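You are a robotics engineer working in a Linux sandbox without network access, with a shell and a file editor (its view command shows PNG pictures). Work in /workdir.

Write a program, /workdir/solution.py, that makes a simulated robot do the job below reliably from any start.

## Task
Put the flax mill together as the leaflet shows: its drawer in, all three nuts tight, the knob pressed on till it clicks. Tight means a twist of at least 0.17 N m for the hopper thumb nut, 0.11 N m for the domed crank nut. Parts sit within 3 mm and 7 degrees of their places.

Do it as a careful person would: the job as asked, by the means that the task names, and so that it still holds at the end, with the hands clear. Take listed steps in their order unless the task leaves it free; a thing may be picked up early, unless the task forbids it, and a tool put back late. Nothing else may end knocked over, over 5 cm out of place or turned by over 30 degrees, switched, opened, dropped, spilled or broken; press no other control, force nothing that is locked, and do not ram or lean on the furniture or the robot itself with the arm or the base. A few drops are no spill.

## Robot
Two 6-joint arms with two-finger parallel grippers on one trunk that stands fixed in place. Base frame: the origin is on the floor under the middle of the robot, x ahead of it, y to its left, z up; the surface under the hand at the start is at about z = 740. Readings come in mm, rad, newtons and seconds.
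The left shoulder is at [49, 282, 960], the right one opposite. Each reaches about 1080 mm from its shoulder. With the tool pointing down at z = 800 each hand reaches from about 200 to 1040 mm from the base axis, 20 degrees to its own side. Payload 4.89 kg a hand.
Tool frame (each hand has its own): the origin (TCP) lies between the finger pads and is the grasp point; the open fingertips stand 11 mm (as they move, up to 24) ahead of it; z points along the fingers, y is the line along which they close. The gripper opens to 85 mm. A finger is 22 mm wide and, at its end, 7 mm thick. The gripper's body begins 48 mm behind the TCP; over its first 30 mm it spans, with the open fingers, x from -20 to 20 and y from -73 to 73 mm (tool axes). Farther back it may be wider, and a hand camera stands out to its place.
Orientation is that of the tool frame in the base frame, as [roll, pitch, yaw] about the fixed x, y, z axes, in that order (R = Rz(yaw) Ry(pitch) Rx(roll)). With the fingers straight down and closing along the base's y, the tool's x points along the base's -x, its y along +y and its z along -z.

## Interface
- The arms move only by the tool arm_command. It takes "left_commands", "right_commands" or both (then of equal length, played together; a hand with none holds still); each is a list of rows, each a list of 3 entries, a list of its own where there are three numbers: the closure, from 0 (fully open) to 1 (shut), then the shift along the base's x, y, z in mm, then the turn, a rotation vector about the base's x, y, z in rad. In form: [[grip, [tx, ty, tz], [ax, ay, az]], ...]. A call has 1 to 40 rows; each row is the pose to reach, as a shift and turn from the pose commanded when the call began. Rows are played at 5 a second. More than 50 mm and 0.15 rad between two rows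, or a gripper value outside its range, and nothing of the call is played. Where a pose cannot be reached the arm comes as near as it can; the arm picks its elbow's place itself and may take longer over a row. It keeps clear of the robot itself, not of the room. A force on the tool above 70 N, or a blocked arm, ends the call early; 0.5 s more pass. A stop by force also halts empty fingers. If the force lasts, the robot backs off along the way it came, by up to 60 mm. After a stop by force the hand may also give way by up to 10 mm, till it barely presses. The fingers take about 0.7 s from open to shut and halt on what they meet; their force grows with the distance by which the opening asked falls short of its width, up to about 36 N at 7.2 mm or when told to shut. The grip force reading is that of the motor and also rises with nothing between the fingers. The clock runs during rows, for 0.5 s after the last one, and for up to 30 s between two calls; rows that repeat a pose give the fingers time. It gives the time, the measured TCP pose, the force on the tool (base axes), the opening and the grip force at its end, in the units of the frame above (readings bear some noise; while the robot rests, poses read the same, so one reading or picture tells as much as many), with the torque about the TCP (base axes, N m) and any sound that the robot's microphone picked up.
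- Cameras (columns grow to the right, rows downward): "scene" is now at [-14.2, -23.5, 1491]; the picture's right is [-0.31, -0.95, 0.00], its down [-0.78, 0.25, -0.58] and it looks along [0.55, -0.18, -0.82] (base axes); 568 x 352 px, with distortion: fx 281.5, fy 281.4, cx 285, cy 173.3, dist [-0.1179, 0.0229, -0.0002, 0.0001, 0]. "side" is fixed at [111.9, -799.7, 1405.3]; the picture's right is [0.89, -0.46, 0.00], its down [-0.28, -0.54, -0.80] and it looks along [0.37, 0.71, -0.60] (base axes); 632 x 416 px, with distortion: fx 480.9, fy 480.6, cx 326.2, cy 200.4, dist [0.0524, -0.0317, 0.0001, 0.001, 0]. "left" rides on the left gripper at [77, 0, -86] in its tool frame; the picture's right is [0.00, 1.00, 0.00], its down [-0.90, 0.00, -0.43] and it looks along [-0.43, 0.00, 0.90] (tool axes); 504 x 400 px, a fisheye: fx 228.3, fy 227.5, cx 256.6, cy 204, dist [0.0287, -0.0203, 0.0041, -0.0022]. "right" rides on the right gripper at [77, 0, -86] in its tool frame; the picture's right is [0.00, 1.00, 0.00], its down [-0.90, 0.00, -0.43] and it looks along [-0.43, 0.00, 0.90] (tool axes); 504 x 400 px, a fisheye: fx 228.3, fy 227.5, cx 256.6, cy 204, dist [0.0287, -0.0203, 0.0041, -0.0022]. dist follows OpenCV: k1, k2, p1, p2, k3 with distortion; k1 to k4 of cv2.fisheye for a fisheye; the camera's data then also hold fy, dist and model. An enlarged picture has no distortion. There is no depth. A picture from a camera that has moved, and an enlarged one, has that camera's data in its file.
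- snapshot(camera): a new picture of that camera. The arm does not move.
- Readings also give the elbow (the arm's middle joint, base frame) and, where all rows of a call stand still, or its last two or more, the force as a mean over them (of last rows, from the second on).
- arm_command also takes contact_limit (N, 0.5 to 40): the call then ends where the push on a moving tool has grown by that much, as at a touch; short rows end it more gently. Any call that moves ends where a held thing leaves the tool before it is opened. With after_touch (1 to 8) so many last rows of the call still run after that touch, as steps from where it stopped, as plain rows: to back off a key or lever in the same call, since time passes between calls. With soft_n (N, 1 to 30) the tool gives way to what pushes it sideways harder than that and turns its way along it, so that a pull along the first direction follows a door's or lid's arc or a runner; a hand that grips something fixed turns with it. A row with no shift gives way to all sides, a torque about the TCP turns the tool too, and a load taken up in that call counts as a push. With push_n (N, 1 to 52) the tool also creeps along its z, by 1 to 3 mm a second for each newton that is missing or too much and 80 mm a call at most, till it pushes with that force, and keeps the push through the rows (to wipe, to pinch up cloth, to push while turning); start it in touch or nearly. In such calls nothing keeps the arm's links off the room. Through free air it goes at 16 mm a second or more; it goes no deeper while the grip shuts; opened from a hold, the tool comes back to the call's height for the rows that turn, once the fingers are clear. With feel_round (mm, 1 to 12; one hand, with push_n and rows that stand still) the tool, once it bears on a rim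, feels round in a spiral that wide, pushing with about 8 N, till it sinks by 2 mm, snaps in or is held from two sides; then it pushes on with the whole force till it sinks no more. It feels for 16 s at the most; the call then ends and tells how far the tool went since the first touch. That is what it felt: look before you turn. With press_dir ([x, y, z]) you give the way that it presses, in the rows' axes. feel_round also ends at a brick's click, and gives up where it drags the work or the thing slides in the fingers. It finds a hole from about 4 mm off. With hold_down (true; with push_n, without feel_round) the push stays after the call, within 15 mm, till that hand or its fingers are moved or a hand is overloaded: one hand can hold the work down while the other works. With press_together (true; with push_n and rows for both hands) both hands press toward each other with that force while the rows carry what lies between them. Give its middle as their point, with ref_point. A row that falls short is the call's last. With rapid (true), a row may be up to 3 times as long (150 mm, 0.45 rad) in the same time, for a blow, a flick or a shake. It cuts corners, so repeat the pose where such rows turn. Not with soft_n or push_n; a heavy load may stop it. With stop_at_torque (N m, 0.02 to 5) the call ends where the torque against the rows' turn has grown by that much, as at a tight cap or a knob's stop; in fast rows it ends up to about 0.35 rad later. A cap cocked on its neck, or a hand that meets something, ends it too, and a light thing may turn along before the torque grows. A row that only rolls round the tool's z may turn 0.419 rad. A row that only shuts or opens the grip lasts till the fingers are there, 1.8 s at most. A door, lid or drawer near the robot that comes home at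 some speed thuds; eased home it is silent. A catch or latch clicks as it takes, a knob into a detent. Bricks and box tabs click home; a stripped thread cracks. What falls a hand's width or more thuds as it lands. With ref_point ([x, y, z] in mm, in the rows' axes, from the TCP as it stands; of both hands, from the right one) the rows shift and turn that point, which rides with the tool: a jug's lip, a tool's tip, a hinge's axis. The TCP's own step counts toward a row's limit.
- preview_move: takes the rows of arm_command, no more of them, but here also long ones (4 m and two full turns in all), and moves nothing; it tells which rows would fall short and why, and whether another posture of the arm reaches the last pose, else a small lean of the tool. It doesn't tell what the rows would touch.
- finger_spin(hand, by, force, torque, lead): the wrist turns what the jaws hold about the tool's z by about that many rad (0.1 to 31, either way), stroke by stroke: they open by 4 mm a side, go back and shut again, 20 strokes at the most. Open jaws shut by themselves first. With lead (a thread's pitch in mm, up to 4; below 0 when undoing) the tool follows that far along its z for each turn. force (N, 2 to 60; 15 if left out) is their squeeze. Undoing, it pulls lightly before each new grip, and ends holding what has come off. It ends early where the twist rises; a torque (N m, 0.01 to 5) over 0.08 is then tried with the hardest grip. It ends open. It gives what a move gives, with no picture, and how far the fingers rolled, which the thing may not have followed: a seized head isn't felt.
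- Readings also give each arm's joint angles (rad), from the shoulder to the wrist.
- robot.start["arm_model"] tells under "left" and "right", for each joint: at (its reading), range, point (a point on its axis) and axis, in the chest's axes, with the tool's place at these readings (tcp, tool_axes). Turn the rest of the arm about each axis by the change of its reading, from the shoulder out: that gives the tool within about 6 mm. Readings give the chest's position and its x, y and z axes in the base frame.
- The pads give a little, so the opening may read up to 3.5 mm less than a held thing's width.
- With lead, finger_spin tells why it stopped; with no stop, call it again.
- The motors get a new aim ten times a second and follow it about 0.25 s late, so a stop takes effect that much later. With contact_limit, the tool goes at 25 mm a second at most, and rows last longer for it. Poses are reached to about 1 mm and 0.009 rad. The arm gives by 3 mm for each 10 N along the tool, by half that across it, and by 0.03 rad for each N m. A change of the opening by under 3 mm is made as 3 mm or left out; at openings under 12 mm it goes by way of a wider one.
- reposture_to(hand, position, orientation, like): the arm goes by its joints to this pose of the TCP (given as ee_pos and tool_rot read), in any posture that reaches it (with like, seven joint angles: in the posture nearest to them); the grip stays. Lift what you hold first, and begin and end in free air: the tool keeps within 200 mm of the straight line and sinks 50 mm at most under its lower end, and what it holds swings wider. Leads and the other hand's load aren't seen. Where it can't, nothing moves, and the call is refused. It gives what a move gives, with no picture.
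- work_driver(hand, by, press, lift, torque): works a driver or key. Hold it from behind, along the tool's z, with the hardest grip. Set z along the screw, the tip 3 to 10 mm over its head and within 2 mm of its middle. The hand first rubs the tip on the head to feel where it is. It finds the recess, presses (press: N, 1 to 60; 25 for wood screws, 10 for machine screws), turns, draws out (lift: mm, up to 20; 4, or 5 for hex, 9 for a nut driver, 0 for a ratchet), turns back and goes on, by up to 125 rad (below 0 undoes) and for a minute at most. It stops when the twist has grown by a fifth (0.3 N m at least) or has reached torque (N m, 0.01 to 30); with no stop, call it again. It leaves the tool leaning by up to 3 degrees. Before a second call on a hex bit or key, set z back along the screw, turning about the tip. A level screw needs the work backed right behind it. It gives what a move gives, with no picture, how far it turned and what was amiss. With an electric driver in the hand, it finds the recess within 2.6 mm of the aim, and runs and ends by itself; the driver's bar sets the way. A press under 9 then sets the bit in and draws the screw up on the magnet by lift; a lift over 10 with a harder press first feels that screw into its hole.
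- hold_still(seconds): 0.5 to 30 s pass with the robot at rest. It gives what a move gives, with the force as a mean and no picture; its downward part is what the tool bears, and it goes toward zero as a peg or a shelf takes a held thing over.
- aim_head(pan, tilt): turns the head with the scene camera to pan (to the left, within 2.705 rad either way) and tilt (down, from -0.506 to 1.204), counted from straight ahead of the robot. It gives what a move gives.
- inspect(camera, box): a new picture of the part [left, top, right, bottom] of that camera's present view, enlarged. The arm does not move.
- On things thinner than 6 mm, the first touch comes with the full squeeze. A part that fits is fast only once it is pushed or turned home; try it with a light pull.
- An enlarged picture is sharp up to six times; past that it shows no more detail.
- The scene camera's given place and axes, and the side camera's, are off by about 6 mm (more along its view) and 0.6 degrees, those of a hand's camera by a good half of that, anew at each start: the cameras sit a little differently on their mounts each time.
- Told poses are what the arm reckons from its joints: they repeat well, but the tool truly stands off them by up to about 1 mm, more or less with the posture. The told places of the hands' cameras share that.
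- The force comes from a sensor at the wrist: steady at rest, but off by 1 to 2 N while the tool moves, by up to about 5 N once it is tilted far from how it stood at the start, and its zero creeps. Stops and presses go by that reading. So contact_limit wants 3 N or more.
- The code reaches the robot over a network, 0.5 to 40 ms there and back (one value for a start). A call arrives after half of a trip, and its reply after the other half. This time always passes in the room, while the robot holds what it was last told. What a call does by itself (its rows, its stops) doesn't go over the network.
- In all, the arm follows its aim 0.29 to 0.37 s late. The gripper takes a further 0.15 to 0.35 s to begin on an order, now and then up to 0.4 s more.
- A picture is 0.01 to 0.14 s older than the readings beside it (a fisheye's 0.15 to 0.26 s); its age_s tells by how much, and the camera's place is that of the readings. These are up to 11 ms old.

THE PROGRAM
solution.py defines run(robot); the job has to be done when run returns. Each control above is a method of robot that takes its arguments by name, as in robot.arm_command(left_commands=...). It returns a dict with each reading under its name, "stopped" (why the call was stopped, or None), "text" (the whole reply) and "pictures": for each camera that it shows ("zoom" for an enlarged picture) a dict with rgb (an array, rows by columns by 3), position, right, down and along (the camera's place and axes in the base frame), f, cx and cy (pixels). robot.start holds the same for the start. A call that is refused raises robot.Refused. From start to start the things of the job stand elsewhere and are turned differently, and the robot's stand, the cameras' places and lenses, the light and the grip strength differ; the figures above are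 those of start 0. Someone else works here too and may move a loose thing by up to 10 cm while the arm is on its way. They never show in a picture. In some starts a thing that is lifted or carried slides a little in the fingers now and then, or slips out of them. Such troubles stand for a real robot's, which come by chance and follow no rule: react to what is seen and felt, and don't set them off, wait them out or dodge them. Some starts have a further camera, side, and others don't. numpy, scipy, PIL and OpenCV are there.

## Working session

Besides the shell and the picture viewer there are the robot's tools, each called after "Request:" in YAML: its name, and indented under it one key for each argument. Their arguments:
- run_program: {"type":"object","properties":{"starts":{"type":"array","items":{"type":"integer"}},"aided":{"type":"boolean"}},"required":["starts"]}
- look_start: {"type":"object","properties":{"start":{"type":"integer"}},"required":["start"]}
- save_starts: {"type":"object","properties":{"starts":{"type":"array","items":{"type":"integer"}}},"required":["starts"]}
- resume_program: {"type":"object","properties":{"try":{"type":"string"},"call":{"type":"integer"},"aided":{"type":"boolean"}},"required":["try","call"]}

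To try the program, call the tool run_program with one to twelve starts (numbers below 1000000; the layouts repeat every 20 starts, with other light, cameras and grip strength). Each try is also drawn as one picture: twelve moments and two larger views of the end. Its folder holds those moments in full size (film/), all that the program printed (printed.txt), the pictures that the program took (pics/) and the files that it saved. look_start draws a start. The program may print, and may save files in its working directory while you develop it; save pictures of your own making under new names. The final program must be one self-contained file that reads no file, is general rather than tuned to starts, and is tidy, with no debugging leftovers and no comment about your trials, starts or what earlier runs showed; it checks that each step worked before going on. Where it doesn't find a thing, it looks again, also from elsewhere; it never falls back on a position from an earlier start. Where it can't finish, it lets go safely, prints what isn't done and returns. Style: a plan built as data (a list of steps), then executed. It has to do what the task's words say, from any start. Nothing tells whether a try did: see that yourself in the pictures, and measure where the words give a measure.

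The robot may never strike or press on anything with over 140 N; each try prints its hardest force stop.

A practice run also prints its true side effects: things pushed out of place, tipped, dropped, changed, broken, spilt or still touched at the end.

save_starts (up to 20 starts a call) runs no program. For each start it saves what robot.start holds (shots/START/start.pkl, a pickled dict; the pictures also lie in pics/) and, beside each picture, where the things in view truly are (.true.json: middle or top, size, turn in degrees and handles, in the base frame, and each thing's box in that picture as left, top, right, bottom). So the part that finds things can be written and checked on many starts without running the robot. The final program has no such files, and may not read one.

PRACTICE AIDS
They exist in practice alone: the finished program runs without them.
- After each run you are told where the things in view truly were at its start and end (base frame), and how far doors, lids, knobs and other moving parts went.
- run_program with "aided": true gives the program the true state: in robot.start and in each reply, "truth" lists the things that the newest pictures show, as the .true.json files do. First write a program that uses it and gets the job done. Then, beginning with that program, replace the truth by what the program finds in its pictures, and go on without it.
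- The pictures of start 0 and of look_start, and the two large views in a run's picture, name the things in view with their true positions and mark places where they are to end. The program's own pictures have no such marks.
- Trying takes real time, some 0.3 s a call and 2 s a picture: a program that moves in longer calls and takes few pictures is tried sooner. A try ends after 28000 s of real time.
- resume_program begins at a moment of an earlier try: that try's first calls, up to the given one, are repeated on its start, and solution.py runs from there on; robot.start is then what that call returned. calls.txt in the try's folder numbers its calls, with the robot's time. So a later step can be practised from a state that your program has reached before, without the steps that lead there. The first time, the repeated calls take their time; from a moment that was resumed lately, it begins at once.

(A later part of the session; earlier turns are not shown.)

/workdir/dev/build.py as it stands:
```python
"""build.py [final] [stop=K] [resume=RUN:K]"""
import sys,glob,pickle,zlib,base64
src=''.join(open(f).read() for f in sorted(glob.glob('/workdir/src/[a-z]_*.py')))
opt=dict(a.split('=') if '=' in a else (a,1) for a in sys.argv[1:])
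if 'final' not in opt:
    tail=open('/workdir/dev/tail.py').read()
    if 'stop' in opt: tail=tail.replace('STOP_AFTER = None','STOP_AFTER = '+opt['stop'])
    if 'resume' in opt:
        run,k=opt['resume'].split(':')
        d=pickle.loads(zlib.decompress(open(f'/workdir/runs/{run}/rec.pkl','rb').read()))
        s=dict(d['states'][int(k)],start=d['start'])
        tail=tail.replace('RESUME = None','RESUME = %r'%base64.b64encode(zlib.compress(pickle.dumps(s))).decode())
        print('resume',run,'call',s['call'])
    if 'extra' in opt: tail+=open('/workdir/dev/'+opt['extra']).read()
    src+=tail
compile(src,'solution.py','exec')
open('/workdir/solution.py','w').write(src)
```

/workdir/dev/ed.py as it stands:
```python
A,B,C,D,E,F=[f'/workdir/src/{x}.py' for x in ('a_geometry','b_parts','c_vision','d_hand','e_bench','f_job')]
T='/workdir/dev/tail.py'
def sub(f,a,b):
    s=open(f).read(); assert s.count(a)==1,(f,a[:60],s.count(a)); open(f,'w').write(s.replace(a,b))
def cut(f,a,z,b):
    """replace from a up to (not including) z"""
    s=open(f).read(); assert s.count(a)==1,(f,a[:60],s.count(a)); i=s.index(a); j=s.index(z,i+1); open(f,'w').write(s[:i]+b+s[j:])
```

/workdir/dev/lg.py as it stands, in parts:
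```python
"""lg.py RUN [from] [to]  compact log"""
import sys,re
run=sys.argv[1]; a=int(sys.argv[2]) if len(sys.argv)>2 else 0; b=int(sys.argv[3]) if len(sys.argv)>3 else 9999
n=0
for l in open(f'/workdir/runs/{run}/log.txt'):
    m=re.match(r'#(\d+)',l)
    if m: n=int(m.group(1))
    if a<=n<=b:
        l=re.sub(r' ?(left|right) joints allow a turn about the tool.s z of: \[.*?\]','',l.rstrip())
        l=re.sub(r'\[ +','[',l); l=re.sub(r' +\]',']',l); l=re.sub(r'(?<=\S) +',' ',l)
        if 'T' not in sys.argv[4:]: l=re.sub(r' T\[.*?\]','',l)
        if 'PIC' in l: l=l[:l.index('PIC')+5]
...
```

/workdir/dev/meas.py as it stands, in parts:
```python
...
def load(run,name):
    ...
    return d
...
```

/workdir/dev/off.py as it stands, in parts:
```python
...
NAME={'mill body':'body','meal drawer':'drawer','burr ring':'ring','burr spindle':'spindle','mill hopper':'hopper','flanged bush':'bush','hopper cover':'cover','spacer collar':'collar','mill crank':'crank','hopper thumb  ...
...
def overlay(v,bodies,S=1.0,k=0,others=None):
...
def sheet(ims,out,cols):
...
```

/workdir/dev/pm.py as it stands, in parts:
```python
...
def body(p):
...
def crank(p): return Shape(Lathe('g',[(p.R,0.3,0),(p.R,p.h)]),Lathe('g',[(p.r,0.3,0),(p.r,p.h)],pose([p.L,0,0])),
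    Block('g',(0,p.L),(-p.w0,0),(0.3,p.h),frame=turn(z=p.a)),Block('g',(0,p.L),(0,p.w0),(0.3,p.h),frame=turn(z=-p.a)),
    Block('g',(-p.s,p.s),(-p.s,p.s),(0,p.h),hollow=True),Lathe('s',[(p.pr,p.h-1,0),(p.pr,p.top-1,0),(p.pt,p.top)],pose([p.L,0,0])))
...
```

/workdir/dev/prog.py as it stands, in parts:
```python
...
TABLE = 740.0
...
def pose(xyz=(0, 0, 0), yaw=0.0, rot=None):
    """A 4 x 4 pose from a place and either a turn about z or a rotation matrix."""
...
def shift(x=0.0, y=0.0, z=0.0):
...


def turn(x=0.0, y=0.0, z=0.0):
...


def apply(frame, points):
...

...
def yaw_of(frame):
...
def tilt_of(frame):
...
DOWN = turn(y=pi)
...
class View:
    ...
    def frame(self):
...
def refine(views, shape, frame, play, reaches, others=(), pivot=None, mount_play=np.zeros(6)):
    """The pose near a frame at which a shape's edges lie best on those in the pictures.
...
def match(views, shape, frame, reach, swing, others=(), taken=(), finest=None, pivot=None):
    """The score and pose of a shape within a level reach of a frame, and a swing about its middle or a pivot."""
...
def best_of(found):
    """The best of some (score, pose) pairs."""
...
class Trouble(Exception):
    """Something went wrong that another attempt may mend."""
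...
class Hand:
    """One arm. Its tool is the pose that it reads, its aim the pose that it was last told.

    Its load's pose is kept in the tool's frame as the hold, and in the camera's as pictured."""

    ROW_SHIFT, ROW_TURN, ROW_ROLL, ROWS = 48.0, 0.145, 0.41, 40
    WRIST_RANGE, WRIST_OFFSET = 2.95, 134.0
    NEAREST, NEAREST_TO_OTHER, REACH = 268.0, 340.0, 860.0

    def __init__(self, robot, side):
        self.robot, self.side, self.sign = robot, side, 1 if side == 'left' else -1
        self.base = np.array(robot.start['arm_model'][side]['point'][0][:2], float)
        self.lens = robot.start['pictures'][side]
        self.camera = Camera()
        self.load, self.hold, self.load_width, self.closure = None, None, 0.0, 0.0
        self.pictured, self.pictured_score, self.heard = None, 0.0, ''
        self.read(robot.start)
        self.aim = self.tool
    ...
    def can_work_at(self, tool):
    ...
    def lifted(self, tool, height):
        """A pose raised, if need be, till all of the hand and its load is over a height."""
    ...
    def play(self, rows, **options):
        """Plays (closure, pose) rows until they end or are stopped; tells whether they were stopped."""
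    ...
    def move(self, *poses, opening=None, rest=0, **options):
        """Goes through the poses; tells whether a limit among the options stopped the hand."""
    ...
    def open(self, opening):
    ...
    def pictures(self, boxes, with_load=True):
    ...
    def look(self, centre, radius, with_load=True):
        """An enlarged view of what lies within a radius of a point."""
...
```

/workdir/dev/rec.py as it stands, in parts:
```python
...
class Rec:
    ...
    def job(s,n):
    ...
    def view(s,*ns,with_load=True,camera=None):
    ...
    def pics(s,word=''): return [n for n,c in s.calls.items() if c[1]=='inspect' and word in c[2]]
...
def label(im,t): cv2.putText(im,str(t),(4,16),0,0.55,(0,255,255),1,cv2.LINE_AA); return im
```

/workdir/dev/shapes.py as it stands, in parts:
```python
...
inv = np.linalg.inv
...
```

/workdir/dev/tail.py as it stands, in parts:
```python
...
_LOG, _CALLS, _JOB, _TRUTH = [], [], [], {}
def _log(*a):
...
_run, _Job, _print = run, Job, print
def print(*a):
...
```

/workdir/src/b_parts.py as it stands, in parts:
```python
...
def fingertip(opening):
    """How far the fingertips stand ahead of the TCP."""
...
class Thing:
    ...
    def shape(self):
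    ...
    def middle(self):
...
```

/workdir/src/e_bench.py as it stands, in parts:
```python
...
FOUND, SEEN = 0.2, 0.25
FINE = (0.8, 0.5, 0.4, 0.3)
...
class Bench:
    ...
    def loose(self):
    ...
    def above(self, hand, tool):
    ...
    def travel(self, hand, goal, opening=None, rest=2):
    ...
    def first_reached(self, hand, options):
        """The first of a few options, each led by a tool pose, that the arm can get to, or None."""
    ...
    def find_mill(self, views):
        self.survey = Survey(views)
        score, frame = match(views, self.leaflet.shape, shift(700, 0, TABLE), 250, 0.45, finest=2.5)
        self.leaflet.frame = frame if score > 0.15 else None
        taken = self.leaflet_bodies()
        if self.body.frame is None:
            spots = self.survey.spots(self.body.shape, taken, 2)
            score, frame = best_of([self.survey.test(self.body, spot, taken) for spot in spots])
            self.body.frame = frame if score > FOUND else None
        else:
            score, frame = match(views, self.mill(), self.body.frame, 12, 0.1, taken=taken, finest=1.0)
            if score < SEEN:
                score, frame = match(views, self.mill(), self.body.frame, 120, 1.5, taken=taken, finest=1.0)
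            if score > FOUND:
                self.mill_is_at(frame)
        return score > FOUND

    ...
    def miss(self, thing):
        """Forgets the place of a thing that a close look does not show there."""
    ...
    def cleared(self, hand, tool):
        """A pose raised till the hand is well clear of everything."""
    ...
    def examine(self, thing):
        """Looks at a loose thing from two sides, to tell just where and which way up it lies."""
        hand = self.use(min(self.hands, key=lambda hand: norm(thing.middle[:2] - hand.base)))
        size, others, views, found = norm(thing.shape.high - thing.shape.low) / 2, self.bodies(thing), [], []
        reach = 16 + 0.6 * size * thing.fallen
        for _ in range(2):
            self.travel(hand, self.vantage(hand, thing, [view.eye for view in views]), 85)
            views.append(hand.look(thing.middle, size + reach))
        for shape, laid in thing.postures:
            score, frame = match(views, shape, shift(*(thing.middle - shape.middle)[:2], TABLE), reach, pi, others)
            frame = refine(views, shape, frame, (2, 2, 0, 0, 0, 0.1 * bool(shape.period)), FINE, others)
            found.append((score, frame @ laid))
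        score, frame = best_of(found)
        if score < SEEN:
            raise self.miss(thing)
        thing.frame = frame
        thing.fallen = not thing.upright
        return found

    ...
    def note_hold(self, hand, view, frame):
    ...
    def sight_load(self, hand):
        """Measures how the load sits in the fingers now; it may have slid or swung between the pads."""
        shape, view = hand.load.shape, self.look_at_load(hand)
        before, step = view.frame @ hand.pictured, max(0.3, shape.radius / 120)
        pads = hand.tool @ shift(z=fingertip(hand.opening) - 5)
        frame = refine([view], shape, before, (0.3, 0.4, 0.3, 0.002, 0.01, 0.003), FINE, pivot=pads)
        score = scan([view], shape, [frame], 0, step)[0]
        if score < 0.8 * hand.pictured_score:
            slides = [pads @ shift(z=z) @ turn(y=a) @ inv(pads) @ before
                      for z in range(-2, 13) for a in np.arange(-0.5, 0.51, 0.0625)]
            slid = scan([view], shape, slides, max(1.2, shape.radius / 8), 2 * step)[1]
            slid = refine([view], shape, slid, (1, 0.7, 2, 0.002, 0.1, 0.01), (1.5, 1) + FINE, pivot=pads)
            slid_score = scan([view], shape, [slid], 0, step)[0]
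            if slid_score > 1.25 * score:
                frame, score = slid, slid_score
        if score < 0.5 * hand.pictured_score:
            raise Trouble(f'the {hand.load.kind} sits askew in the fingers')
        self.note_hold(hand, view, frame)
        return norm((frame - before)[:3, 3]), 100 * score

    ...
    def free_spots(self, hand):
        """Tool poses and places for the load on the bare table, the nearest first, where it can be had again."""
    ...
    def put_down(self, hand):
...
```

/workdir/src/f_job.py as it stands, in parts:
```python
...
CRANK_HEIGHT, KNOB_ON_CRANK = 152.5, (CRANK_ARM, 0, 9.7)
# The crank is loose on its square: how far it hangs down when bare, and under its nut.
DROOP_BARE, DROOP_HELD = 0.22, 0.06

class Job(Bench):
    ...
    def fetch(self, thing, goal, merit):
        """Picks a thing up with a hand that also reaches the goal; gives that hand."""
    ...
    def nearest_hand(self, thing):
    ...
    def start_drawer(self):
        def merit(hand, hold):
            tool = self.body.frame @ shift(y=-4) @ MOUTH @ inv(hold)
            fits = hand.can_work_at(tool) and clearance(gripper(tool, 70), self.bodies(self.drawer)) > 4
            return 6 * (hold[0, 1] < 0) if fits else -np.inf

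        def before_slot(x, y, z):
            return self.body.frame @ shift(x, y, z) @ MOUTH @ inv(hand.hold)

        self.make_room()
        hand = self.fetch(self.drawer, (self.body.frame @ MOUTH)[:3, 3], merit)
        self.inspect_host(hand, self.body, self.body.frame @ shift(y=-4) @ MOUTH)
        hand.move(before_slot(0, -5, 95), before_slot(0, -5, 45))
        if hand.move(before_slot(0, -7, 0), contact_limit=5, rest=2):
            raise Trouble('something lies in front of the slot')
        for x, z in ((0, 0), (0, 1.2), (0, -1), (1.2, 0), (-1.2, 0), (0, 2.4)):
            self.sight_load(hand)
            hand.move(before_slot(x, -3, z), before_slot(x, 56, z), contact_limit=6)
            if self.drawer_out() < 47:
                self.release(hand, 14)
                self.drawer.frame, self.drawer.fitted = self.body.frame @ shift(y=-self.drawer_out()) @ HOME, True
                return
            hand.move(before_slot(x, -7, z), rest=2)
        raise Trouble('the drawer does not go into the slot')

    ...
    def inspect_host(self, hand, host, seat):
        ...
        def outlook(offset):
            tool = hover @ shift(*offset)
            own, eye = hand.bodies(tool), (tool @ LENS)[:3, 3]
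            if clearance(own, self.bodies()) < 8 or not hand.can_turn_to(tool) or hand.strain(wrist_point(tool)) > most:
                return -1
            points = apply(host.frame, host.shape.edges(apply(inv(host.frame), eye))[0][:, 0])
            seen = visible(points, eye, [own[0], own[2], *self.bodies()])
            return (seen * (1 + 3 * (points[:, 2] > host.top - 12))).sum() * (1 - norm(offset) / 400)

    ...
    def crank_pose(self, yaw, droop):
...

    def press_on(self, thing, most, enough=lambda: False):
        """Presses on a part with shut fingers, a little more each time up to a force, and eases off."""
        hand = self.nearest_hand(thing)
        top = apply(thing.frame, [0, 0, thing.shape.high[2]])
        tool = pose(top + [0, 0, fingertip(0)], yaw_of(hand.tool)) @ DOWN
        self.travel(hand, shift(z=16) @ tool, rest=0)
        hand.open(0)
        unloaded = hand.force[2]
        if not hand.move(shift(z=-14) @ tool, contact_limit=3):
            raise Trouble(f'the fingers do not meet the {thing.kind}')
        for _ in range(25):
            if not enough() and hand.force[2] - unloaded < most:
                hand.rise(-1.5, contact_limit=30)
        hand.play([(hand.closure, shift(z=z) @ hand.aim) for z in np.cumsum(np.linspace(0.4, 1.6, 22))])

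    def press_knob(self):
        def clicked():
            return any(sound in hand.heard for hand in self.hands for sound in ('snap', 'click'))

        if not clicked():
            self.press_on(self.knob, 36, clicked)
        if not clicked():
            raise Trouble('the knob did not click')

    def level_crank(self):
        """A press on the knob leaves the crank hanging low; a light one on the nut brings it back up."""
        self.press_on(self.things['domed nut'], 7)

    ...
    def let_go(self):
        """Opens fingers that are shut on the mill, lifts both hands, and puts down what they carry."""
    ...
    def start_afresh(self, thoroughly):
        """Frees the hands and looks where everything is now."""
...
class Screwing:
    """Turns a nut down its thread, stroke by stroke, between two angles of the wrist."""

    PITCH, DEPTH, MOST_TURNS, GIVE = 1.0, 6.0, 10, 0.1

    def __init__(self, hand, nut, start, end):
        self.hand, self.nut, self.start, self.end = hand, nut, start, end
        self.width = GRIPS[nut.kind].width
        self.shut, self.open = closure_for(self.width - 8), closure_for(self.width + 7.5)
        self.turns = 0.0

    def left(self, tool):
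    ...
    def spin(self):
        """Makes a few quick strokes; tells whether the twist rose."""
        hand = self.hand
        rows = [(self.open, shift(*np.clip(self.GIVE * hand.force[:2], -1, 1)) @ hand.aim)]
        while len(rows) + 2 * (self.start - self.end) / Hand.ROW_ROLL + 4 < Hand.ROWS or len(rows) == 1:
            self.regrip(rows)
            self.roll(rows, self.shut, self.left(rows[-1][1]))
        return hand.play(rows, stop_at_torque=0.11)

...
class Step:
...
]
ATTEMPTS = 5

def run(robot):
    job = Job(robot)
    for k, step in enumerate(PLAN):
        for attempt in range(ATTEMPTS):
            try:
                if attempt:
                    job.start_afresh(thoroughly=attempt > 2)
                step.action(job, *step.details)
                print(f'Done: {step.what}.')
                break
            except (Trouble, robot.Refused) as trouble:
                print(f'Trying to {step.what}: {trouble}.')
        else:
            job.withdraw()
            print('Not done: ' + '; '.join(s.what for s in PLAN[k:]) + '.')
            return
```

```bash
cd /workdir/dev; cat > e.py <<'EOF'
from ed import *
sub(F,"return (seen * (1 + 3 * (points[:, 2] > host.top - 12))).sum() * (1 - norm(offset) / 400)","return np.sqrt(seen @ (1 + 3 * (points[:, 2] > host.top - 12))) * (1 - norm(offset) / 400)")
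sub(F,"""        hand.move(before_slot(0, -5, 95), before_slot(0, -5, 45))
        if hand.move(before_slot(0, -7, 0), contact_limit=5, rest=2):
""","""        self.travel(hand, before_slot(0, -7, 75), rest=0)
        if hand.move(before_slot(0, -7, 0), contact_limit=4, rest=2):
""")
sub(E,"""        if score < 0.5 * hand.pictured_score:
            raise Trouble(f'the {hand.load.kind} sits askew in the fingers')
        self.note_hold(hand, view, frame)
""","""        if score > 0.5 * hand.pictured_score:
            self.note_hold(hand, view, frame)
        if score <= 0.5 * hand.pictured_score or tilt_of(DOWN @ hand.hold) > 0.25:
            raise Trouble(f'the {hand.load.kind} sits askew in the fingers')
""")
cut(F,"    def press_on(","    def press_knob(",'''    def press_on(self, thing, axis, most, enough=lambda: False):
        """Presses on a part with shut fingers, a little more each time up to a force, and eases off.

        The fingers give way to whatever does not push along the axis."""
        hand = self.nearest_hand(thing)
        top = apply(thing.frame, [0, 0, thing.shape.high[2]])
        tool = pose(top + [0, 0, fingertip(0)], yaw_of(hand.tool)) @ DOWN
        self.travel(hand, shift(z=16) @ tool, rest=0)
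        hand.open(0)
        unloaded = hand.force
        if not hand.move(shift(z=-14) @ tool, contact_limit=3):
            raise Trouble(f'the fingers do not meet the {thing.kind}')
        for _ in range(30):
            push = hand.force - unloaded
            if not enough() and push[2] < most:
                aside = np.clip(Hand.GIVE * (push - push @ axis * axis)[:2], -0.6, 0.6)
                hand.move(shift(*aside, -1.5) @ hand.aim, contact_limit=30)
        hand.play([(hand.closure, shift(z=z) @ hand.aim) for z in np.cumsum(np.linspace(0.4, 1.6, 22))])

''')
sub(F,"self.press_on(self.knob, 36, clicked)","self.press_on(self.knob, self.crank_pose(yaw_of(self.crank.frame), DROOP_PRESSED)[:3, 2], 40, clicked)")
sub(F,"self.press_on(self.things['domed nut'], 7)","self.press_on(self.things['domed nut'], self.body.frame[:3, 2], 7)")
sub(F,"""# The crank is loose on its square: how far it hangs down when bare, and under its nut.
DROOP_BARE, DROOP_HELD = 0.22, 0.06""","""# The crank is loose on its square: how far it hangs down when bare, under its nut, and when pressed.
DROOP_BARE, DROOP_HELD, DROOP_PRESSED = 0.22, 0.06, 0.18""")
sub(F,"PITCH, DEPTH, MOST_TURNS, GIVE = 1.0, 6.0, 10, 0.1","PITCH, DEPTH, MOST_TURNS = 1.0, 6.0, 10")
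sub(F,"np.clip(self.GIVE * hand.force[:2]","np.clip(Hand.GIVE * hand.force[:2]")
sub(D,"""    NEAREST, NEAREST_TO_OTHER, REACH = 268.0, 340.0, 860.0
""","""    NEAREST, NEAREST_TO_OTHER, REACH = 268.0, 340.0, 860.0
    GIVE = 0.1  # mm for each newton, where the hand yields to a push from the side
""")
sub(F,"ATTEMPTS = 5","ATTEMPTS = 9")
sub(F,"thoroughly=attempt > 2","thoroughly=attempt % 3 == 0")
EOF
python3 e.py; python3 g4.py drawer hopper | cut -c1-140 | head -4
cat > g5.py <<'EOF'
"""examine again on recorded pairs of pictures"""
from rec import *
ims=[]
for run in sys.argv[1:]:
  for d in sorted(glob.glob('/workdir/runs/'+run+'*')):
    r=Rec(os.path.basename(d)); ns=[n for n in r.pics('examine')]
    for a,b in zip(ns[::2],ns[1::2]):
        vs=[r.view(a),r.view(b)]; job=vs[0].job; ray=vs[0].pictures[0]
        def off(t):
            q=apply(inv(vs[0].frame),t.middle); return norm(q[:2]/q[2]*ray['f']+[ray['cx'],ray['cy']]-np.array(ray['rgb'].shape[1::-1])/2) if q[2]>0 else 1e9
        t=min([t for t in job.loose() if t.frame is not None],key=off)
        if not t.fallen: continue
        tr=[x for x in r.calls[a][4]['truth'] if NAME.get(x['name'])==t.kind]
        tr=min(tr,key=lambda x:norm(x['centre']-t.middle)) if tr else None
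        it=iter(vs); job.use=lambda h:h; job.travel=lambda *a,**k:None; job.vantage=lambda *a:None
        for h in job.hands: h.look=lambda *a,**k:next(it)
        try: f=job.examine(t)
        except Trouble as e: print(d[-8:],a,e,tr and tr['tilt']); continue
        print(d[-11:],a,t.kind,[round(x[0],2) for x in f],'tilt %.0f'%np.degrees(tilt_of(t.frame)),'true',tr and (tr['tilt'],(t.middle-tr['centre']).round(1)))
        if tr and 20<tr['tilt']<160 or tr and abs(np.degrees(tilt_of(t.frame))-tr['tilt'])>20:
            ims.append(label(cv2.resize(overlay(vs[0],[(t.shape,t.frame)],S=1.0),(300,300),interpolation=cv2.INTER_AREA),'%s %d'%(d[-2:],a)))
if ims: sheet(ims[:20],'/workdir/pics/g5.png',5)
EOF
python3 g5.py 027
```

```text
start19 drawer 50: [30.  0.] 47 -> [-150.   50.] 431 (0.3s); hopper 187: [ -0. -59.] 248 -> [-0.  0.] 173 (0.5s)
start20 drawer 123: [0. 0.] 270 -> [0. 0.] 286 (0.5s); hopper 182: [  0. -60.] 245 -> [0. 0.] 174 (0.4s)
start21 drawer 63: [-0.  0.] 257 -> [0. 0.] 264 (0.6s); hopper 121: [-0. 59.] 241 -> [-35.  50.] 226 (0.5s)
start22 drawer 76: [30. -1.] 45 -> [-150.  -50.] 434 (0.3s); hopper 136: [ -0. -60.] 245 -> [-35. -50.] 226 (0.5s)
027_start19 174 hopper [0.49, 0.17, 0.19] tilt 0 true (0, array([1. , 0.8, 0.1]))
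027_start20 75 drawer [0.47, 0.18, 0.2, 0.14, 0.32] tilt 0 true (0, array([-0.7, -1. ,  0.4]))
027_start20 109 drawer [0.48, 0.2, 0.18, 0.1, 0.38] tilt 0 true (0, array([-1.3, -0.9,  0.4]))
027_start20 259 thumb nut [0.43, 0.2, 0.21] tilt 0 true (0, array([-0.3, -0.6,  0. ]))
027_start22 322 domed nut [0.19, 0.29, 0.19] tilt 90 true (90, array([ 0.4, -0.4, -0.1]))
027_start22 335 domed nut [0.33, 0.26, 0.46] tilt 180 true (180, array([-0.4, -0.3,  0.1]))
027_start22 348 domed nut [0.19, 0.36, 0.19] tilt 90 true (90, array([-0.2, -0. , -0.1]))
027_start22 361 domed nut [0.33, 0.29, 0.42] tilt 180 true (180, array([-0.5,  0.3,  0.1]))
027_start22 430 domed nut [0.32, 0.29, 0.48] tilt 180 true (180, array([-0.3, -0.2,  0.1]))
027_start22 443 domed nut [0.19, 0.42, 0.2] tilt 90 true (90, array([-0.6,  0.3, -0.1]))
027_start22 457 domed nut [0.32, 0.31, 0.44] tilt 180 true (180, array([-0.9, -0.2,  0.1]))
027_start22 526 domed nut [0.33, 0.31, 0.47] tilt 180 true (180, array([-0.6,  0.3,  0.1]))
027_start22 539 domed nut [0.18, 0.41, 0.19] tilt 90 true (90, array([-1.1,  0.5, -0.1]))
027_start22 553 domed nut [0.3, 0.24, 0.42] tilt 180 true (180, array([0.1, 0.4, 0.1]))
027_start22 566 domed nut [0.19, 0.39, 0.21] tilt 90 true (90, array([-0.3,  0.1, -0.1]))
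027_start22 603 domed nut [0.49, 0.25, 0.26] tilt 0 true (0, array([-0.6,  0.2,  0.2]))
027_start25 100 drawer [0.44, 0.19, 0.16, 0.16, 0.32] tilt 0 true (0, array([-0.7,  1.3,  0.4]))
027_start25 216 ring [0.48, 0.19, 0.22] tilt 0 true (0, array([-1. ,  0.5,  0.2]))
027_start25 419 cover [0.54] tilt 0 true (0, array([0.4, 0.5, 0.5]))
027_start26 232 cover [0.54] tilt 0 true (0, array([-0.5, -0.4,  0.5]))
027_start28 139 drawer [0.43, 0.18, 0.18, 0.12, 0.33] tilt 0 true (0, array([ 0.7, -0.7,  0.4]))
027_start28 202 drawer [0.45, 0.19, 0.21, 0.14, 0.31] tilt 0 true (0, array([ 0.8, -0.3,  0.4]))
027_start30 298 crank [0.44, 0.22, 0.22, 0.16] tilt 0 true (0, array([0.5, 1.8, 0.6]))
/027_start9 104 ring [0.44, 0.16, 0.21] tilt 0 true (0, array([-1.2, -1.2,  0.1]))
/027_start9 178 hopper [0.49, 0.19, 0.22] tilt 0 true (0, array([-0.3, -0.6,  0.1]))
/027_start9 221 hopper [0.5, 0.13, 0.21] tilt 0 true (0, array([-0.8, -0.3,  0.1]))
```

View /workdir/pics/g5.png

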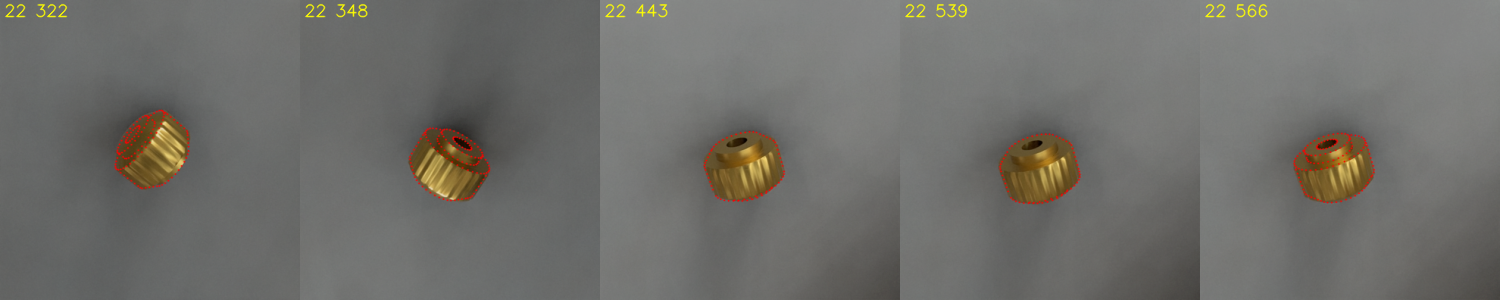

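```bash
cd /workdir/dev; cat > e.py <<'EOF'
from ed import *
cut(E,"        for shape, laid in thing.postures:\n            score, frame = match(views","        if score < SEEN:\n            raise self.miss(thing)\n        thing.frame = frame","""        for (shape, laid), yaw in product(thing.postures, (0, pi)):
            frame = pose([*thing.middle[:2], TABLE], yaw) @ shift(*-shape.middle[:2])
            score, frame = match(views, shape, frame, reach, pi / 2, others)
            frame = refine(views, shape, frame, (2, 2, 0, 0, 0, 0.1 * bool(shape.period)), FINE, others) @ laid
            found.append((score * (1 + 0.15 * frame[:2, 2] @ thing.frame[:2, 2]), frame))
        score, frame = best_of(found)
""")
EOF
python3 e.py; cat > x_drop.py <<'EOF'

import random


def _true_tilt(job, hand, thing):
    hand.look(thing.middle, 60)
    ts = _TRUTH.get(thing.kind)
    return min(ts[1], key=lambda t: norm(np.array(t['centre']) - thing.middle))['tilt']


def drop(job, name, state):
    thing = job.things[name]
    rnd = random.Random(int(job.body.frame[0, 3] * 100) + len(name) * 7 + ord(name[0]))
    if not state:
        hand = job.fetch(thing, job.body.middle, lambda hand, hold: 0)
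        tool, place = job.first_reached(hand, job.free_spots(hand))
        pitch = rnd.uniform(0.5, 1.1) * rnd.choice((-1, 1))
        goal = hand.lifted(tool @ turn(y=pitch), TABLE + rnd.uniform(15, 70))
        if not hand.can_work_at(goal):
            goal = hand.lifted(tool @ turn(y=-pitch), TABLE + rnd.uniform(15, 70))
        job.travel(hand, job.above(hand, tool))
        job.travel(hand, job.above(hand, goal))
        hand.move(job.cleared(hand, goal))
        state.append(1)
        hand.open(hand.opening + 25)
        thing.frame, thing.fallen = None, True
        hand.move(job.above(hand, hand.aim), rest=3)
        raise Trouble('DROPPED ' + name)
    hand = job.fetch(thing, job.body.middle, lambda hand, hold: 0)
    _print('RESULT', name, 'tilt', _true_tilt(job, hand, thing))
    job.put_down(hand)


PLAN = PLAN[:1] + [Step('drop ' + n, drop, (n, [])) for n in ('domed nut', 'thumb nut', 'bush', 'knob', 'collar', 'cover', 'ring', 'spindle', 'crank', 'hopper', 'drawer')]
ATTEMPTS = 5
_run0 = _run


def _run(robot):
    job = Job(robot)
    for k, step in enumerate(PLAN):
        for attempt in range(ATTEMPTS):
            try:
                if attempt:
                    job.start_afresh(thoroughly=attempt % 3 == 0)
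                step.action(job, *step.details)
                break
            except (Trouble, robot.Refused) as trouble:
                _log('PRINT', trouble) if 'DROPPED' in str(trouble) else print(f'{step.what}: {trouble}.')
        else:
            _print('FAILED', step.what)
            job.let_go()
            lost = job.things[step.details[0]]
            if lost.frame is None:
                del job.things[step.details[0]]
EOF
cd ..; python3 dev/build.py extra=x_drop.py
```

```text
(no output)
```

Request:
run_program:
  starts: [3,11,12,13]
  aided: true

```text
start 3: the program ran to its end; ended at 2652 s after 1377 calls; force stops 0; side effects: none; picture: runs/029_start3/film.png
truly, at the start (base frame, mm): mill body middle [584.0, -66.0, 789.0], turned -98.0 degrees; burr ring middle [377.0, -25.0, 751.0], turned -154.0 degrees; burr spindle middle [679.0, -52.0, 792.0], turned 14.0 degrees; mill hopper middle [616.0, 140.0, 766.0], turned -110.0 degrees; flanged bush middle [504.0, -216.0, 751.0], turned 20.0 degrees; hopper cover middle [388.0, -147.0, 744.0], turned -82.0 degrees; spacer collar middle [513.0, -338.0, 745.0], turned 176.0 degrees; mill crank middle [381.0, -348.0, 752.0], turned 85.0 degrees; meal drawer middle [460.0, 212.0, 761.0], turned -176.0 degrees; hopper thumb nut middle [679.0, -178.0, 747.0], turned 75.0 degrees; hopper thumb nut middle [623.0, -258.0, 747.0], turned 70.0 degrees; domed crank nut middle [545.0, -233.0, 749.0], turned 1.0 degrees; crank knob middle [596.0, -311.0, 756.0], turned 165.0 degrees; leaflet middle [850.0, -72.0, 873.0], turned -87.0 degrees
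truly, at the end (base frame, mm): mill body middle [584.0, -66.0, 789.0], turned -98.0 degrees; burr ring middle [420.0, 360.0, 751.0], turned 166.0 degrees; burr spindle middle [698.0, -119.0, 792.0], turned 180.0 degrees; mill hopper middle [622.0, 119.0, 766.0], turned -90.0 degrees; flanged bush middle [508.0, -286.0, 750.0], turned 37.0 degrees; hopper cover middle [399.0, -200.0, 744.0], turned 37.0 degrees; spacer collar middle [421.0, -422.0, 745.0], turned 166.0 degrees; mill crank middle [408.0, -400.0, 756.0], turned 28.0 degrees; meal drawer middle [461.0, 220.0, 761.0], turned -180.0 degrees; hopper thumb nut middle [700.0, -212.0, 747.0], turned 27.0 degrees; hopper thumb nut middle [623.0, -258.0, 747.0], turned 70.0 degrees; domed crank nut middle [439.0, -239.0, 749.0], turned -147.0 degrees; crank knob middle [559.0, -300.0, 756.0], turned 99.0 degrees
RESULT domed nut tilt 0
#282 drop thumb nut: the thumb nut could not be picked up.
#411 drop thumb nut: the thumb nut could not be picked up.
#542 drop thumb nut: the thumb nut could not be picked up.
#669 drop thumb nut: the thumb nut could not be picked up.
FAILED drop thumb nut
#713 drop bush: the bush is not where it was.
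#740 drop bush: the bush is not where it was.
#767 drop bush: the bush is not where it was.
#794 drop bush: the bush is not where it was.
FAILED drop bush
RESULT knob tilt 0
RESULT collar tilt 180
RESULT cover tilt 0
RESULT ring tilt 0
RESULT spindle tilt 0
#1179 drop crank: the crank is not where it was.
#1206 drop crank: the crank is not where it was.
#1233 drop crank: the crank is not where it was.
#1260 drop crank: the crank is not where it was.
FAILED drop crank
RESULT hopper tilt 0
RESULT drawer tilt 0
last step 11 calls 1377 clock 2651.5 MB 269

start 11: the program ran to its end; ended at 1637 s after 976 calls; force stops 0; side effects: none; picture: runs/029_start11/film.png
truly, at the start (base frame, mm): mill body middle [589.0, 89.0, 789.0], turned 76.0 degrees; burr ring middle [506.0, -81.0, 751.0], turned -93.0 degrees; burr spindle middle [695.0, 12.0, 792.0], turned 123.0 degrees; mill hopper middle [703.0, 349.0, 766.0], turned -137.0 degrees; flanged bush middle [705.0, -84.0, 751.0], turned 92.0 degrees; hopper cover middle [481.0, -188.0, 744.0], turned -154.0 degrees; spacer collar middle [646.0, 214.0, 745.0], turned 19.0 degrees; mill crank middle [741.0, -307.0, 752.0], turned -68.0 degrees; meal drawer middle [464.0, 267.0, 761.0], turned 15.0 degrees; hopper thumb nut middle [442.0, -85.0, 747.0], turned -153.0 degrees; hopper thumb nut middle [447.0, 74.0, 747.0], turned 22.0 degrees; domed crank nut middle [584.0, -231.0, 749.0], turned 174.0 degrees; crank knob middle [415.0, -318.0, 756.0], turned 116.0 degrees; leaflet middle [912.0, 68.0, 873.0], turned -85.0 degrees
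truly, at the end (base frame, mm): mill body middle [589.0, 89.0, 789.0], turned 76.0 degrees; burr ring middle [541.0, -81.0, 751.0], turned -166.0 degrees; burr spindle middle [681.0, 221.0, 792.0], turned 180.0 degrees; mill hopper middle [701.0, 461.0, 766.0], turned -90.0 degrees; flanged bush middle [643.0, 30.0, 750.0], turned -42.0 degrees; hopper cover middle [460.0, -160.0, 744.0], turned 56.0 degrees; spacer collar middle [647.0, 316.0, 745.0], turned -40.0 degrees; mill crank middle [720.0, -242.0, 752.0], turned -90.0 degrees; meal drawer middle [480.0, 261.0, 759.0], turned -180.0 degrees; hopper thumb nut middle [442.0, -85.0, 747.0], turned -153.0 degrees; hopper thumb nut middle [441.0, 41.0, 747.0], turned -34.0 degrees; domed crank nut middle [620.0, -299.0, 749.0], turned -105.0 degrees; crank knob middle [419.0, -381.0, 756.0], turned -34.0 degrees
#49 drop domed nut: the domed nut has left the fingers.
RESULT domed nut tilt 1
RESULT thumb nut tilt 1
#300 drop bush: the bush is not where it was.
#327 drop bush: the bush is not where it was.
#354 drop bush: the bush is not where it was.
#381 drop bush: the bush is not where it was.
FAILED drop bush
RESULT knob tilt 0
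#483 drop collar: the collar is not where it was.
#516 drop collar: the fingers did not close on the collar.
#549 drop collar: the fingers did not close on the collar.
#582 drop collar: the fingers did not close on the collar.
FAILED drop collar
RESULT cover tilt 0
RESULT ring tilt 0
RESULT spindle tilt 1
RESULT crank tilt 0
RESULT hopper tilt 0
#934 drop drawer: the fingers did not close on the drawer.
RESULT drawer tilt 175
last step 11 calls 976 clock 1637.1 MB 265

start 12: the program ran to its end; ended at 2275 s after 1215 calls; force stops 1, the hardest at 355 N; side effects: pressed on grey table with the arm or base; picture: runs/029_start12/film.png
truly, at the start (base frame, mm): mill body middle [474.0, 55.0, 789.0], turned -161.0 degrees; burr ring middle [365.0, 201.0, 751.0], turned 148.0 degrees; burr spindle middle [336.0, 17.0, 792.0], turned 132.0 degrees; mill hopper middle [552.0, 264.0, 766.0], turned -94.0 degrees; flanged bush middle [632.0, -54.0, 751.0], turned 4.0 degrees; hopper cover middle [608.0, -240.0, 744.0], turned 99.0 degrees; spacer collar middle [422.0, -75.0, 745.0], turned 82.0 degrees; mill crank middle [565.0, -110.0, 752.0], turned -24.0 degrees; meal drawer middle [405.0, 342.0, 761.0], turned 62.0 degrees; hopper thumb nut middle [518.0, -212.0, 747.0], turned -110.0 degrees; hopper thumb nut middle [342.0, 105.0, 747.0], turned 134.0 degrees; domed crank nut middle [318.0, -45.0, 749.0], turned -173.0 degrees; crank knob middle [424.0, -256.0, 756.0], turned -102.0 degrees; leaflet middle [804.0, 34.0, 873.0], turned -92.0 degrees
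truly, at the end (base frame, mm): 
RESULT domed nut tilt 1
#269 drop thumb nut: the thumb nut could not be picked up.
#399 drop thumb nut: the thumb nut could not be picked up.
RESULT thumb nut tilt 1
#483 drop bush: the bush is not where it was.
#510 drop bush: the bush is not where it was.
#550 drop bush: the bush is not where it was.
#577 drop bush: the bush is not where it was.
FAILED drop bush
#632 drop knob: the right hand did not get there: out of reach.
#635 drop knob: the right hand did not get there: stopped in row 2 (right hand): the force on the tool passed its limit at 355 N (the readings are from after the stop); the commanded pose is now the measured one.
#638 drop knob: the right hand did not get there: stopped in row 1 (right hand): the arm was blocked (forearm on something outside); the commanded pose is now the measured one.
RESULT knob tilt 0
RESULT collar tilt 180
RESULT cover tilt 0
RESULT ring tilt 0
#958 drop spindle: there is no room for the fingers at the spindle.
#986 drop spindle: there is no room for the fingers at the spindle.
RESULT spindle tilt 96
RESULT crank tilt 0
RESULT hopper tilt 0
RESULT drawer tilt 0
last step 11 calls 1215 clock 2274.5 MB 262

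start 13: the program ran to its end; ended at 1652 s after 976 calls; force stops 0; side effects: none; picture: runs/029_start13/film.png
truly, at the start (base frame, mm): mill body middle [566.0, 18.0, 789.0], turned -169.0 degrees; burr ring middle [420.0, 150.0, 751.0], turned 86.0 degrees; burr spindle middle [447.0, 260.0, 792.0], turned -66.0 degrees; mill hopper middle [551.0, 274.0, 766.0], turned -106.0 degrees; flanged bush middle [337.0, 153.0, 751.0], turned -91.0 degrees; hopper cover middle [406.0, -49.0, 744.0], turned -15.0 degrees; spacer collar middle [508.0, 157.0, 745.0], turned -153.0 degrees; mill crank middle [690.0, -156.0, 752.0], turned 83.0 degrees; meal drawer middle [591.0, 499.0, 761.0], turned 125.0 degrees; hopper thumb nut middle [400.0, -263.0, 747.0], turned -94.0 degrees; hopper thumb nut middle [585.0, 137.0, 747.0], turned 22.0 degrees; domed crank nut middle [445.0, -191.0, 749.0], turned -53.0 degrees; crank knob middle [520.0, -213.0, 756.0], turned 92.0 degrees; leaflet middle [809.0, 158.0, 873.0], turned -96.0 degrees
truly, at the end (base frame, mm): mill body middle [566.0, 18.0, 789.0], turned -169.0 degrees; burr ring middle [418.0, 360.0, 751.0], turned -105.0 degrees; burr spindle middle [440.0, 280.0, 792.0], turned -90.0 degrees; mill hopper middle [559.0, 419.0, 766.0], turned -90.0 degrees; flanged bush middle [381.0, 100.0, 751.0], turned -177.0 degrees; hopper cover middle [399.0, -60.0, 744.0], turned -166.0 degrees; spacer collar middle [834.0, 565.0, 754.0], turned -146.0 degrees; mill crank middle [700.0, -179.0, 752.0], turned 90.0 degrees; meal drawer middle [679.0, 499.0, 761.0], turned 0.0 degrees; hopper thumb nut middle [400.0, -263.0, 747.0], turned -94.0 degrees; hopper thumb nut middle [690.0,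 174.0, 749.0], turned 108.0 degrees; domed crank nut middle [440.0, -220.0, 749.0], turned -130.0 degrees; crank knob middle [540.0, -360.0, 756.0], turned 106.0 degrees; leaflet middle [809.0, 158.0, 873.0], turned -96.0 degrees; orange ring cup middle [390.0, -770.0, 754.0], turned -90.0 degrees; pink ring cup middle [495.0, -770.0, 754.0], turned -90.0 degrees
RESULT domed nut tilt 1
#138 drop thumb nut: the thumb nut is not where it was.
#165 drop thumb nut: the thumb nut is not where it was.
#192 drop thumb nut: the thumb nut is not where it was.
#219 drop thumb nut: the thumb nut is not where it was.
FAILED drop thumb nut
#264 drop bush: the bush is not where it was.
#309 drop bush: the fingers did not close on the bush.
#336 drop bush: the bush is not where it was.
RESULT bush tilt 1
RESULT knob tilt 0
#506 drop collar: there is no room for the fingers at the collar.
#534 drop collar: there is no room for the fingers at the collar.
#562 drop collar: there is no room for the fingers at the collar.
#590 drop collar: there is no room for the fingers at the collar.
FAILED drop collar
RESULT cover tilt 0
RESULT ring tilt 0
RESULT spindle tilt 0
RESULT crank tilt 0
RESULT hopper tilt 0
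RESULT drawer tilt 0
last step 11 calls 976 clock 1652.3 MB 264
```

```bash
cd /workdir; python3 dev/lg.py 029_start12 618 642 | grep -v '^    ' | cut -c1-220; cd dev; python3 - <<'EOF'
from rec import *
r=Rec('029_start12')
for n in range(626,642):
    c=r.calls[n]
    if c[1]=='arm_command' and 'right_commands' in c[3]:
        l=c[4]; print(n,np.round(l['right_ee_pos']),np.round(l['right_tool_rot'],2),np.round(l['right_joint angles'],2),np.round(l['right_elbow']))
print(r.start['arm_model']['right'])
EOF
```

```text
#618 t1122 cpu5 _run>drop>move_aside>examine>park>travel L10 [400.1 499.5 1090.4] y0 o84.8 F[-0.4 0.2 -1.3]
#619 t1124 _run>drop>move_aside>examine>travel R11 [421.1 -226.3 897.9] y-0 o85.1 F[0.1 0. 0.6]
#620 t1124 _run>drop>move_aside>examine PIC r
#621 t1129 _run>drop>move_aside>examine>travel R21 [421.1 -226. 898.] y150 o85.1 F[0. 0. 0.2]
#622 t1129 _run>drop>move_aside>examine PIC r
   = examine [np.float64(0.23), np.float64(0.23), np.float64(0.22), np.float64(0.21), np.float64(0.44), np.float64(0.44)] knob [419.7 -225.4 772.9] y180.0 t180.0 ERR [-0.3 -0.4 32.9] y0.0 tt180
#624 t1136 _run>drop>move_aside>travel R13 [434.5 -231.3 802.3] y158 o41.9 F[0.2 1.5 0.5]
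#625 t1138 _run>drop>move_aside>grab R4 [434.5 -231.5 766.9] y158 o41.9 F[0.6 1.2 0.5] contact=5
#626 t1141 _run>drop>move_aside>grab>open R1 [434.4 -231.5 767.] y158 o27.7 F[0.8 1.4 0.7]
#628 t1147 _run>drop>move_aside>put_down>travel R27 [408.6 -208.9 782.4] y135 o27.7 F[-1.3 -3.4 1.3]
#629 t1148 _run>drop>move_aside>put_down R1 [408.8 -209.1 765.7] y135 o27.7 F[-1.4 -3.7 1.2] contact=4 STOP 1 (right): TOUCH
#630 t1150 _run>drop>move_aside>put_down>release>open R1 [408.7 -209.1 765.8] y135 o41.6 F[-1.5 -3.8 1.4]
#631 t1151 _run>drop>move_aside>put_down R3 [408.8 -208.8 841.5] y135 o41.6 F[-1.7 -3.4 0.8] right hand out of reach, approached as far as the arm can: row 3 (row 3: the arm would meet the robot's bod
#632 t1152 _run>drop>move_aside>put_down R1 [408.9 -208.7 841.5] y135 o41.6 F[-1.7 -3.4 1.] right hand out of reach, approached as far as the arm can: row 1 (row 1: the arm would meet the robot's body
PRINT drop knob: the right hand did not get there: out of reach.
#633 t1153 _run>start_afresh>let_go L1 [400.2 499.6 1090.5] y0 o84.8 F[-1.5 0.3 -0.7] contact=30
#634 t1154 _run>start_afresh>let_go R1 [408.9 -208.8 841.5] y135 o41.6 F[-1.6 -3.2 1.] contact=30 right hand out of reach, approached as far as the arm can: row 1 (row 1: the arm would meet the robot'
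#635 t1156 _run>start_afresh>look_round>overlook R34 [509.9 -203. 794.8] y124 o67.7 F[27.2 5.9 -0.5] right hand out of reach, approached as far as the arm can: row 1 (row 1: the arm would meet the rob
PRINT drop knob: the right hand did not get there: stopped in row 2 (right hand): the force on the tool passed its limit at 355 N (the readings are from after the stop); the commanded pose is now the 
#636 t1158 _run>start_afresh>let_go L1 [402.7 500. 1089.1] y0 o84.8 F[0.6 0.6 -1.2] contact=30 the right forearm leant on something, up to 593 N | hardest press of base, trunk or arm so far: 588 N | s
#637 t1159 _run>start_afresh>let_go R3 [526.9 -211.4 794.7] y120 o84.8 F[7.4 -6.9 -16.8] contact=30 the right forearm leant on something, up to 631 N | hardest press of base, trunk or arm so far: 629 
#638 t1160 _run>start_afresh>look_round>overlook R35 [529.6 -207.8 797.2] y119 o85.1 F[-1.8 -4.8 0.1] right hand out of reach, approached as far as the arm can: row 1 (row 1: joint 5 at its end (1 is 
PRINT drop knob: the right hand did not get there: stopped in row 1 (right hand): the arm was blocked (forearm on something outside); the commanded pose is now the measured one.
#639 t1161 _run>start_afresh>let_go L1 [401.1 499.8 1089.] y-0 o84.8 F[-0.6 0.3 -0.9] contact=30 the right forearm leant on something, up to 4 N | hardest press of base, trunk or arm so far: 629 N | s
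#640 t1162 _run>start_afresh>let_go R3 [526.5 -209.5 795.6] y120 o85.1 F[-1.2 -4.5 1.2] contact=30 hardest press of base, trunk or arm so far: 629 N | stops so far: 5, the hardest at 355 N | STOP 1 (r
#641 t1163 _run>start_afresh>look_round>overlook R35 [527.5 -210.9 891.1] y118 o85.1 F[-1.5 -4.2 0.9] right hand out of reach, approached as far as the arm can: row 3 (row 3: the arm would meet the ro
#642 t1169 _run>start_afresh>look_round>overlook R25 [520. -239.7 1190.] y0 o85.1 F[-0.5 -0.4 0.2] hardest press of base, trunk or arm so far: 629 N | stops so far: 5, the hardest at 355 N
626 [ 434. -232.  767.] [-3.14  0.8  -0.39] [-0.02  0.56  0.    1.94  1.74  1.31 -2.88] [ 287. -418. 1320.]
628 [ 409. -209.  782.] [-3.13 -1.15 -0.79] [ 0.76  0.76  0.    2.38  3.21  2.72 -1.64] [ 269. -212. 1267.]
629 [ 409. -209.  766.] [-3.13 -1.15 -0.79] [ 0.76  0.82  0.    2.37  3.25  2.72 -1.64] [ 281. -201. 1250.]
630 [ 409. -209.  766.] [-3.13 -1.15 -0.79] [ 0.76  0.82  0.    2.37  3.25  2.72 -1.64] [ 281. -201. 1250.]
631 [ 409. -209.  842.] [-3.13 -1.15 -0.79] [ 0.76  0.56  0.    2.41  3.03  2.72 -1.64] [ 218. -260. 1320.]
632 [ 409. -209.  842.] [-3.13 -1.15 -0.79] [ 0.76  0.56  0.    2.41  3.03  2.72 -1.64] [ 219. -260. 1320.]
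634 [ 409. -209.  842.] [-3.13 -1.15 -0.79] [ 0.76  0.56  0.    2.41  3.03  2.72 -1.64] [ 219. -260. 1320.]
635 [ 510. -203.  795.] [-1.81 -0.96 -2.25] [ 0.67  0.97  0.    2.09  3.25  3.   -1.17] [ 330. -198. 1201.]
637 [ 527. -211.  795.] [-1.78 -0.82 -2.34] [ 0.63  0.95  0.    2.06  3.14  3.   -0.96] [ 336. -210. 1206.]
638 [ 530. -208.  797.] [-1.76 -0.75 -2.35] [ 0.63  0.97  0.    2.05  3.23  3.   -0.96] [ 340. -207. 1199.]
640 [ 526. -210.  796.] [-1.76 -0.78 -2.35] [ 0.63  0.97  0.    2.05  3.2   3.   -0.96] [ 338. -208. 1201.]
641 [ 528. -211.  891.] [-1.82 -0.77 -2.31] [ 0.62  0.7   0.    2.13  3.04  2.96 -1.  ] [ 278. -254. 1285.]
{'at': [-0.06475, 0.24417, 0.0, 1.40185, 1.64637, 1.57132, -0.06528], 'range': [[-2.96706, 2.96706], [-1.65806, 1.95477], [0.0, 0.0], [0.03491, 2.86234], [-1.15192, 4.76475], [-2.96706, 2.96706], [-3.05433, 3.05433]], 'point': [[60.0, -420.0, 0.0], [68.9, -282.3, 0.0], [68.9, -282.3, 0.0], [163.0, -419.7, 412.4], [553.0, -445.0, 383.0], [561.3, -318.3, 383.0], [661.1, -324.8, 283.0]], 'axis': [[0.0, 0.0, 1.0], [0.0648, 0.9979, 0.0], [0.0, 0.0, 0.0], [0.0648, 0.9979, 0.0], [-0.0648, -0.9979, 0.0], [-0.9979, 0.0648, -0.0004], [0.0004, -0.0005, -1.0]], 'slides': [False, False, False, False, False, False, False], 'tcp': [661.1, -324.8, 141.0], 'tool_axes': [[-1.0, -0.0004, -0.0004], [-0.0004, 1.0, -0.0005], [0.0004, -0.0005, -1.0]]}
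```

```bash
cd /workdir; grep -c 'out of reach' runs/02[4-9]_*/log.txt | grep -v ':0'; grep -h 'short' runs/02[4-9]_*/log.txt | cut -c1-230 | head -8; grep -h 'out of reach' runs/02[4-9]_*/log.txt | grep -v '^#6[34]' | sed 's/ F\[.*\] right/ right/; s/ F\[.*\] left/ left/' | cut -c1-250 | head; grep -c leant runs/02*/log.txt | grep -v ':0'; cat dev/x_prev.py | head -30
```

```text
runs/029_start12/log.txt:7
#44 t79 cpu6 move_aside>first_reached>reaches left hand would fall short: row 5, 6, 7, 8, 9, 10 (row 5: the arm would meet the robot's body; short by 3.0 mm and 0.175 rad; no clear posture reaches
#45 t79 move_aside>first_reached>reaches left hand would fall short: row 5, 6, 7, 8, 9, 10 (row 5: the arm would meet the robot's body; short by 2.0 mm and 0.175 rad; another posture of the a
#46 t79 move_aside>first_reached>reaches left hand would fall short: row 4 (row 4: the arm would meet the robot's body; short by 27.0 mm and 0.0 rad; no clear posture reaches the last pose fr
#631 t1151 _run>drop>move_aside>put_down R3 [ 408.8 -208.8  841.5] y135 o41.6 F[-1.7 -3.4  0.8] T[0.29 0.06 0.45] right hand out of reach, approached as far as the arm can: row 3 (row 3: the arm would meet the robot's body; short 
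#632 t1152 _run>drop>move_aside>put_down R1 [ 408.9 -208.7  841.5] y135 o41.6 F[-1.7 -3.4  1. ] T[0.31 0.06 0.48] right hand out of reach, approached as far as the arm can: row 1 (row 1: the arm would meet the robot's body; short 
#634 t1154 _run>start_afresh>let_go R1 [ 408.9 -208.8  841.5] y135 o41.6 F[-1.6 -3.2  1. ] T[0.3  0.07 0.45] contact=30 right hand out of reach, approached as far as the arm can: row 1 (row 1: the arm would meet the robot's body; 
#635 t1156 _run>start_afresh>look_round>overlook R34 [ 509.9 -203.   794.8] y124 o67.7 F[27.2  5.9 -0.5] T[-0.35 -0.91  0.5 ] right hand out of reach, approached as far as the arm can: row 1 (row 1: the arm would meet the robot's 
#638 t1160 _run>start_afresh>look_round>overlook R35 [ 529.6 -207.8  797.2] y119 o85.1 F[-1.8 -4.8  0.1] T[0.19 0.14 0.58] right hand out of reach, approached as far as the arm can: row 1 (row 1: joint 5 at its end (1 is at the sh
PRINT drop knob: the right hand did not get there: out of reach.
runs/029_start11/log.txt:1
runs/029_start12/log.txt:5

_run2 = run
def run(robot):
    for rows in ([[0.5,[0,0,100],[0,0,0]],[0.5,[-270,230,100],[0,0,0.3]],[0.5,[-270,230,-90],[0,0,0.3]]], [[0.5,[0,0,100],[0,0,0]]]):
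        r = robot.preview_move(left_commands=rows)
        _print({k: v for k, v in r.items() if k not in ('truth',) and not k.startswith(('left_', 'right_'))})
    _run2(robot)
```

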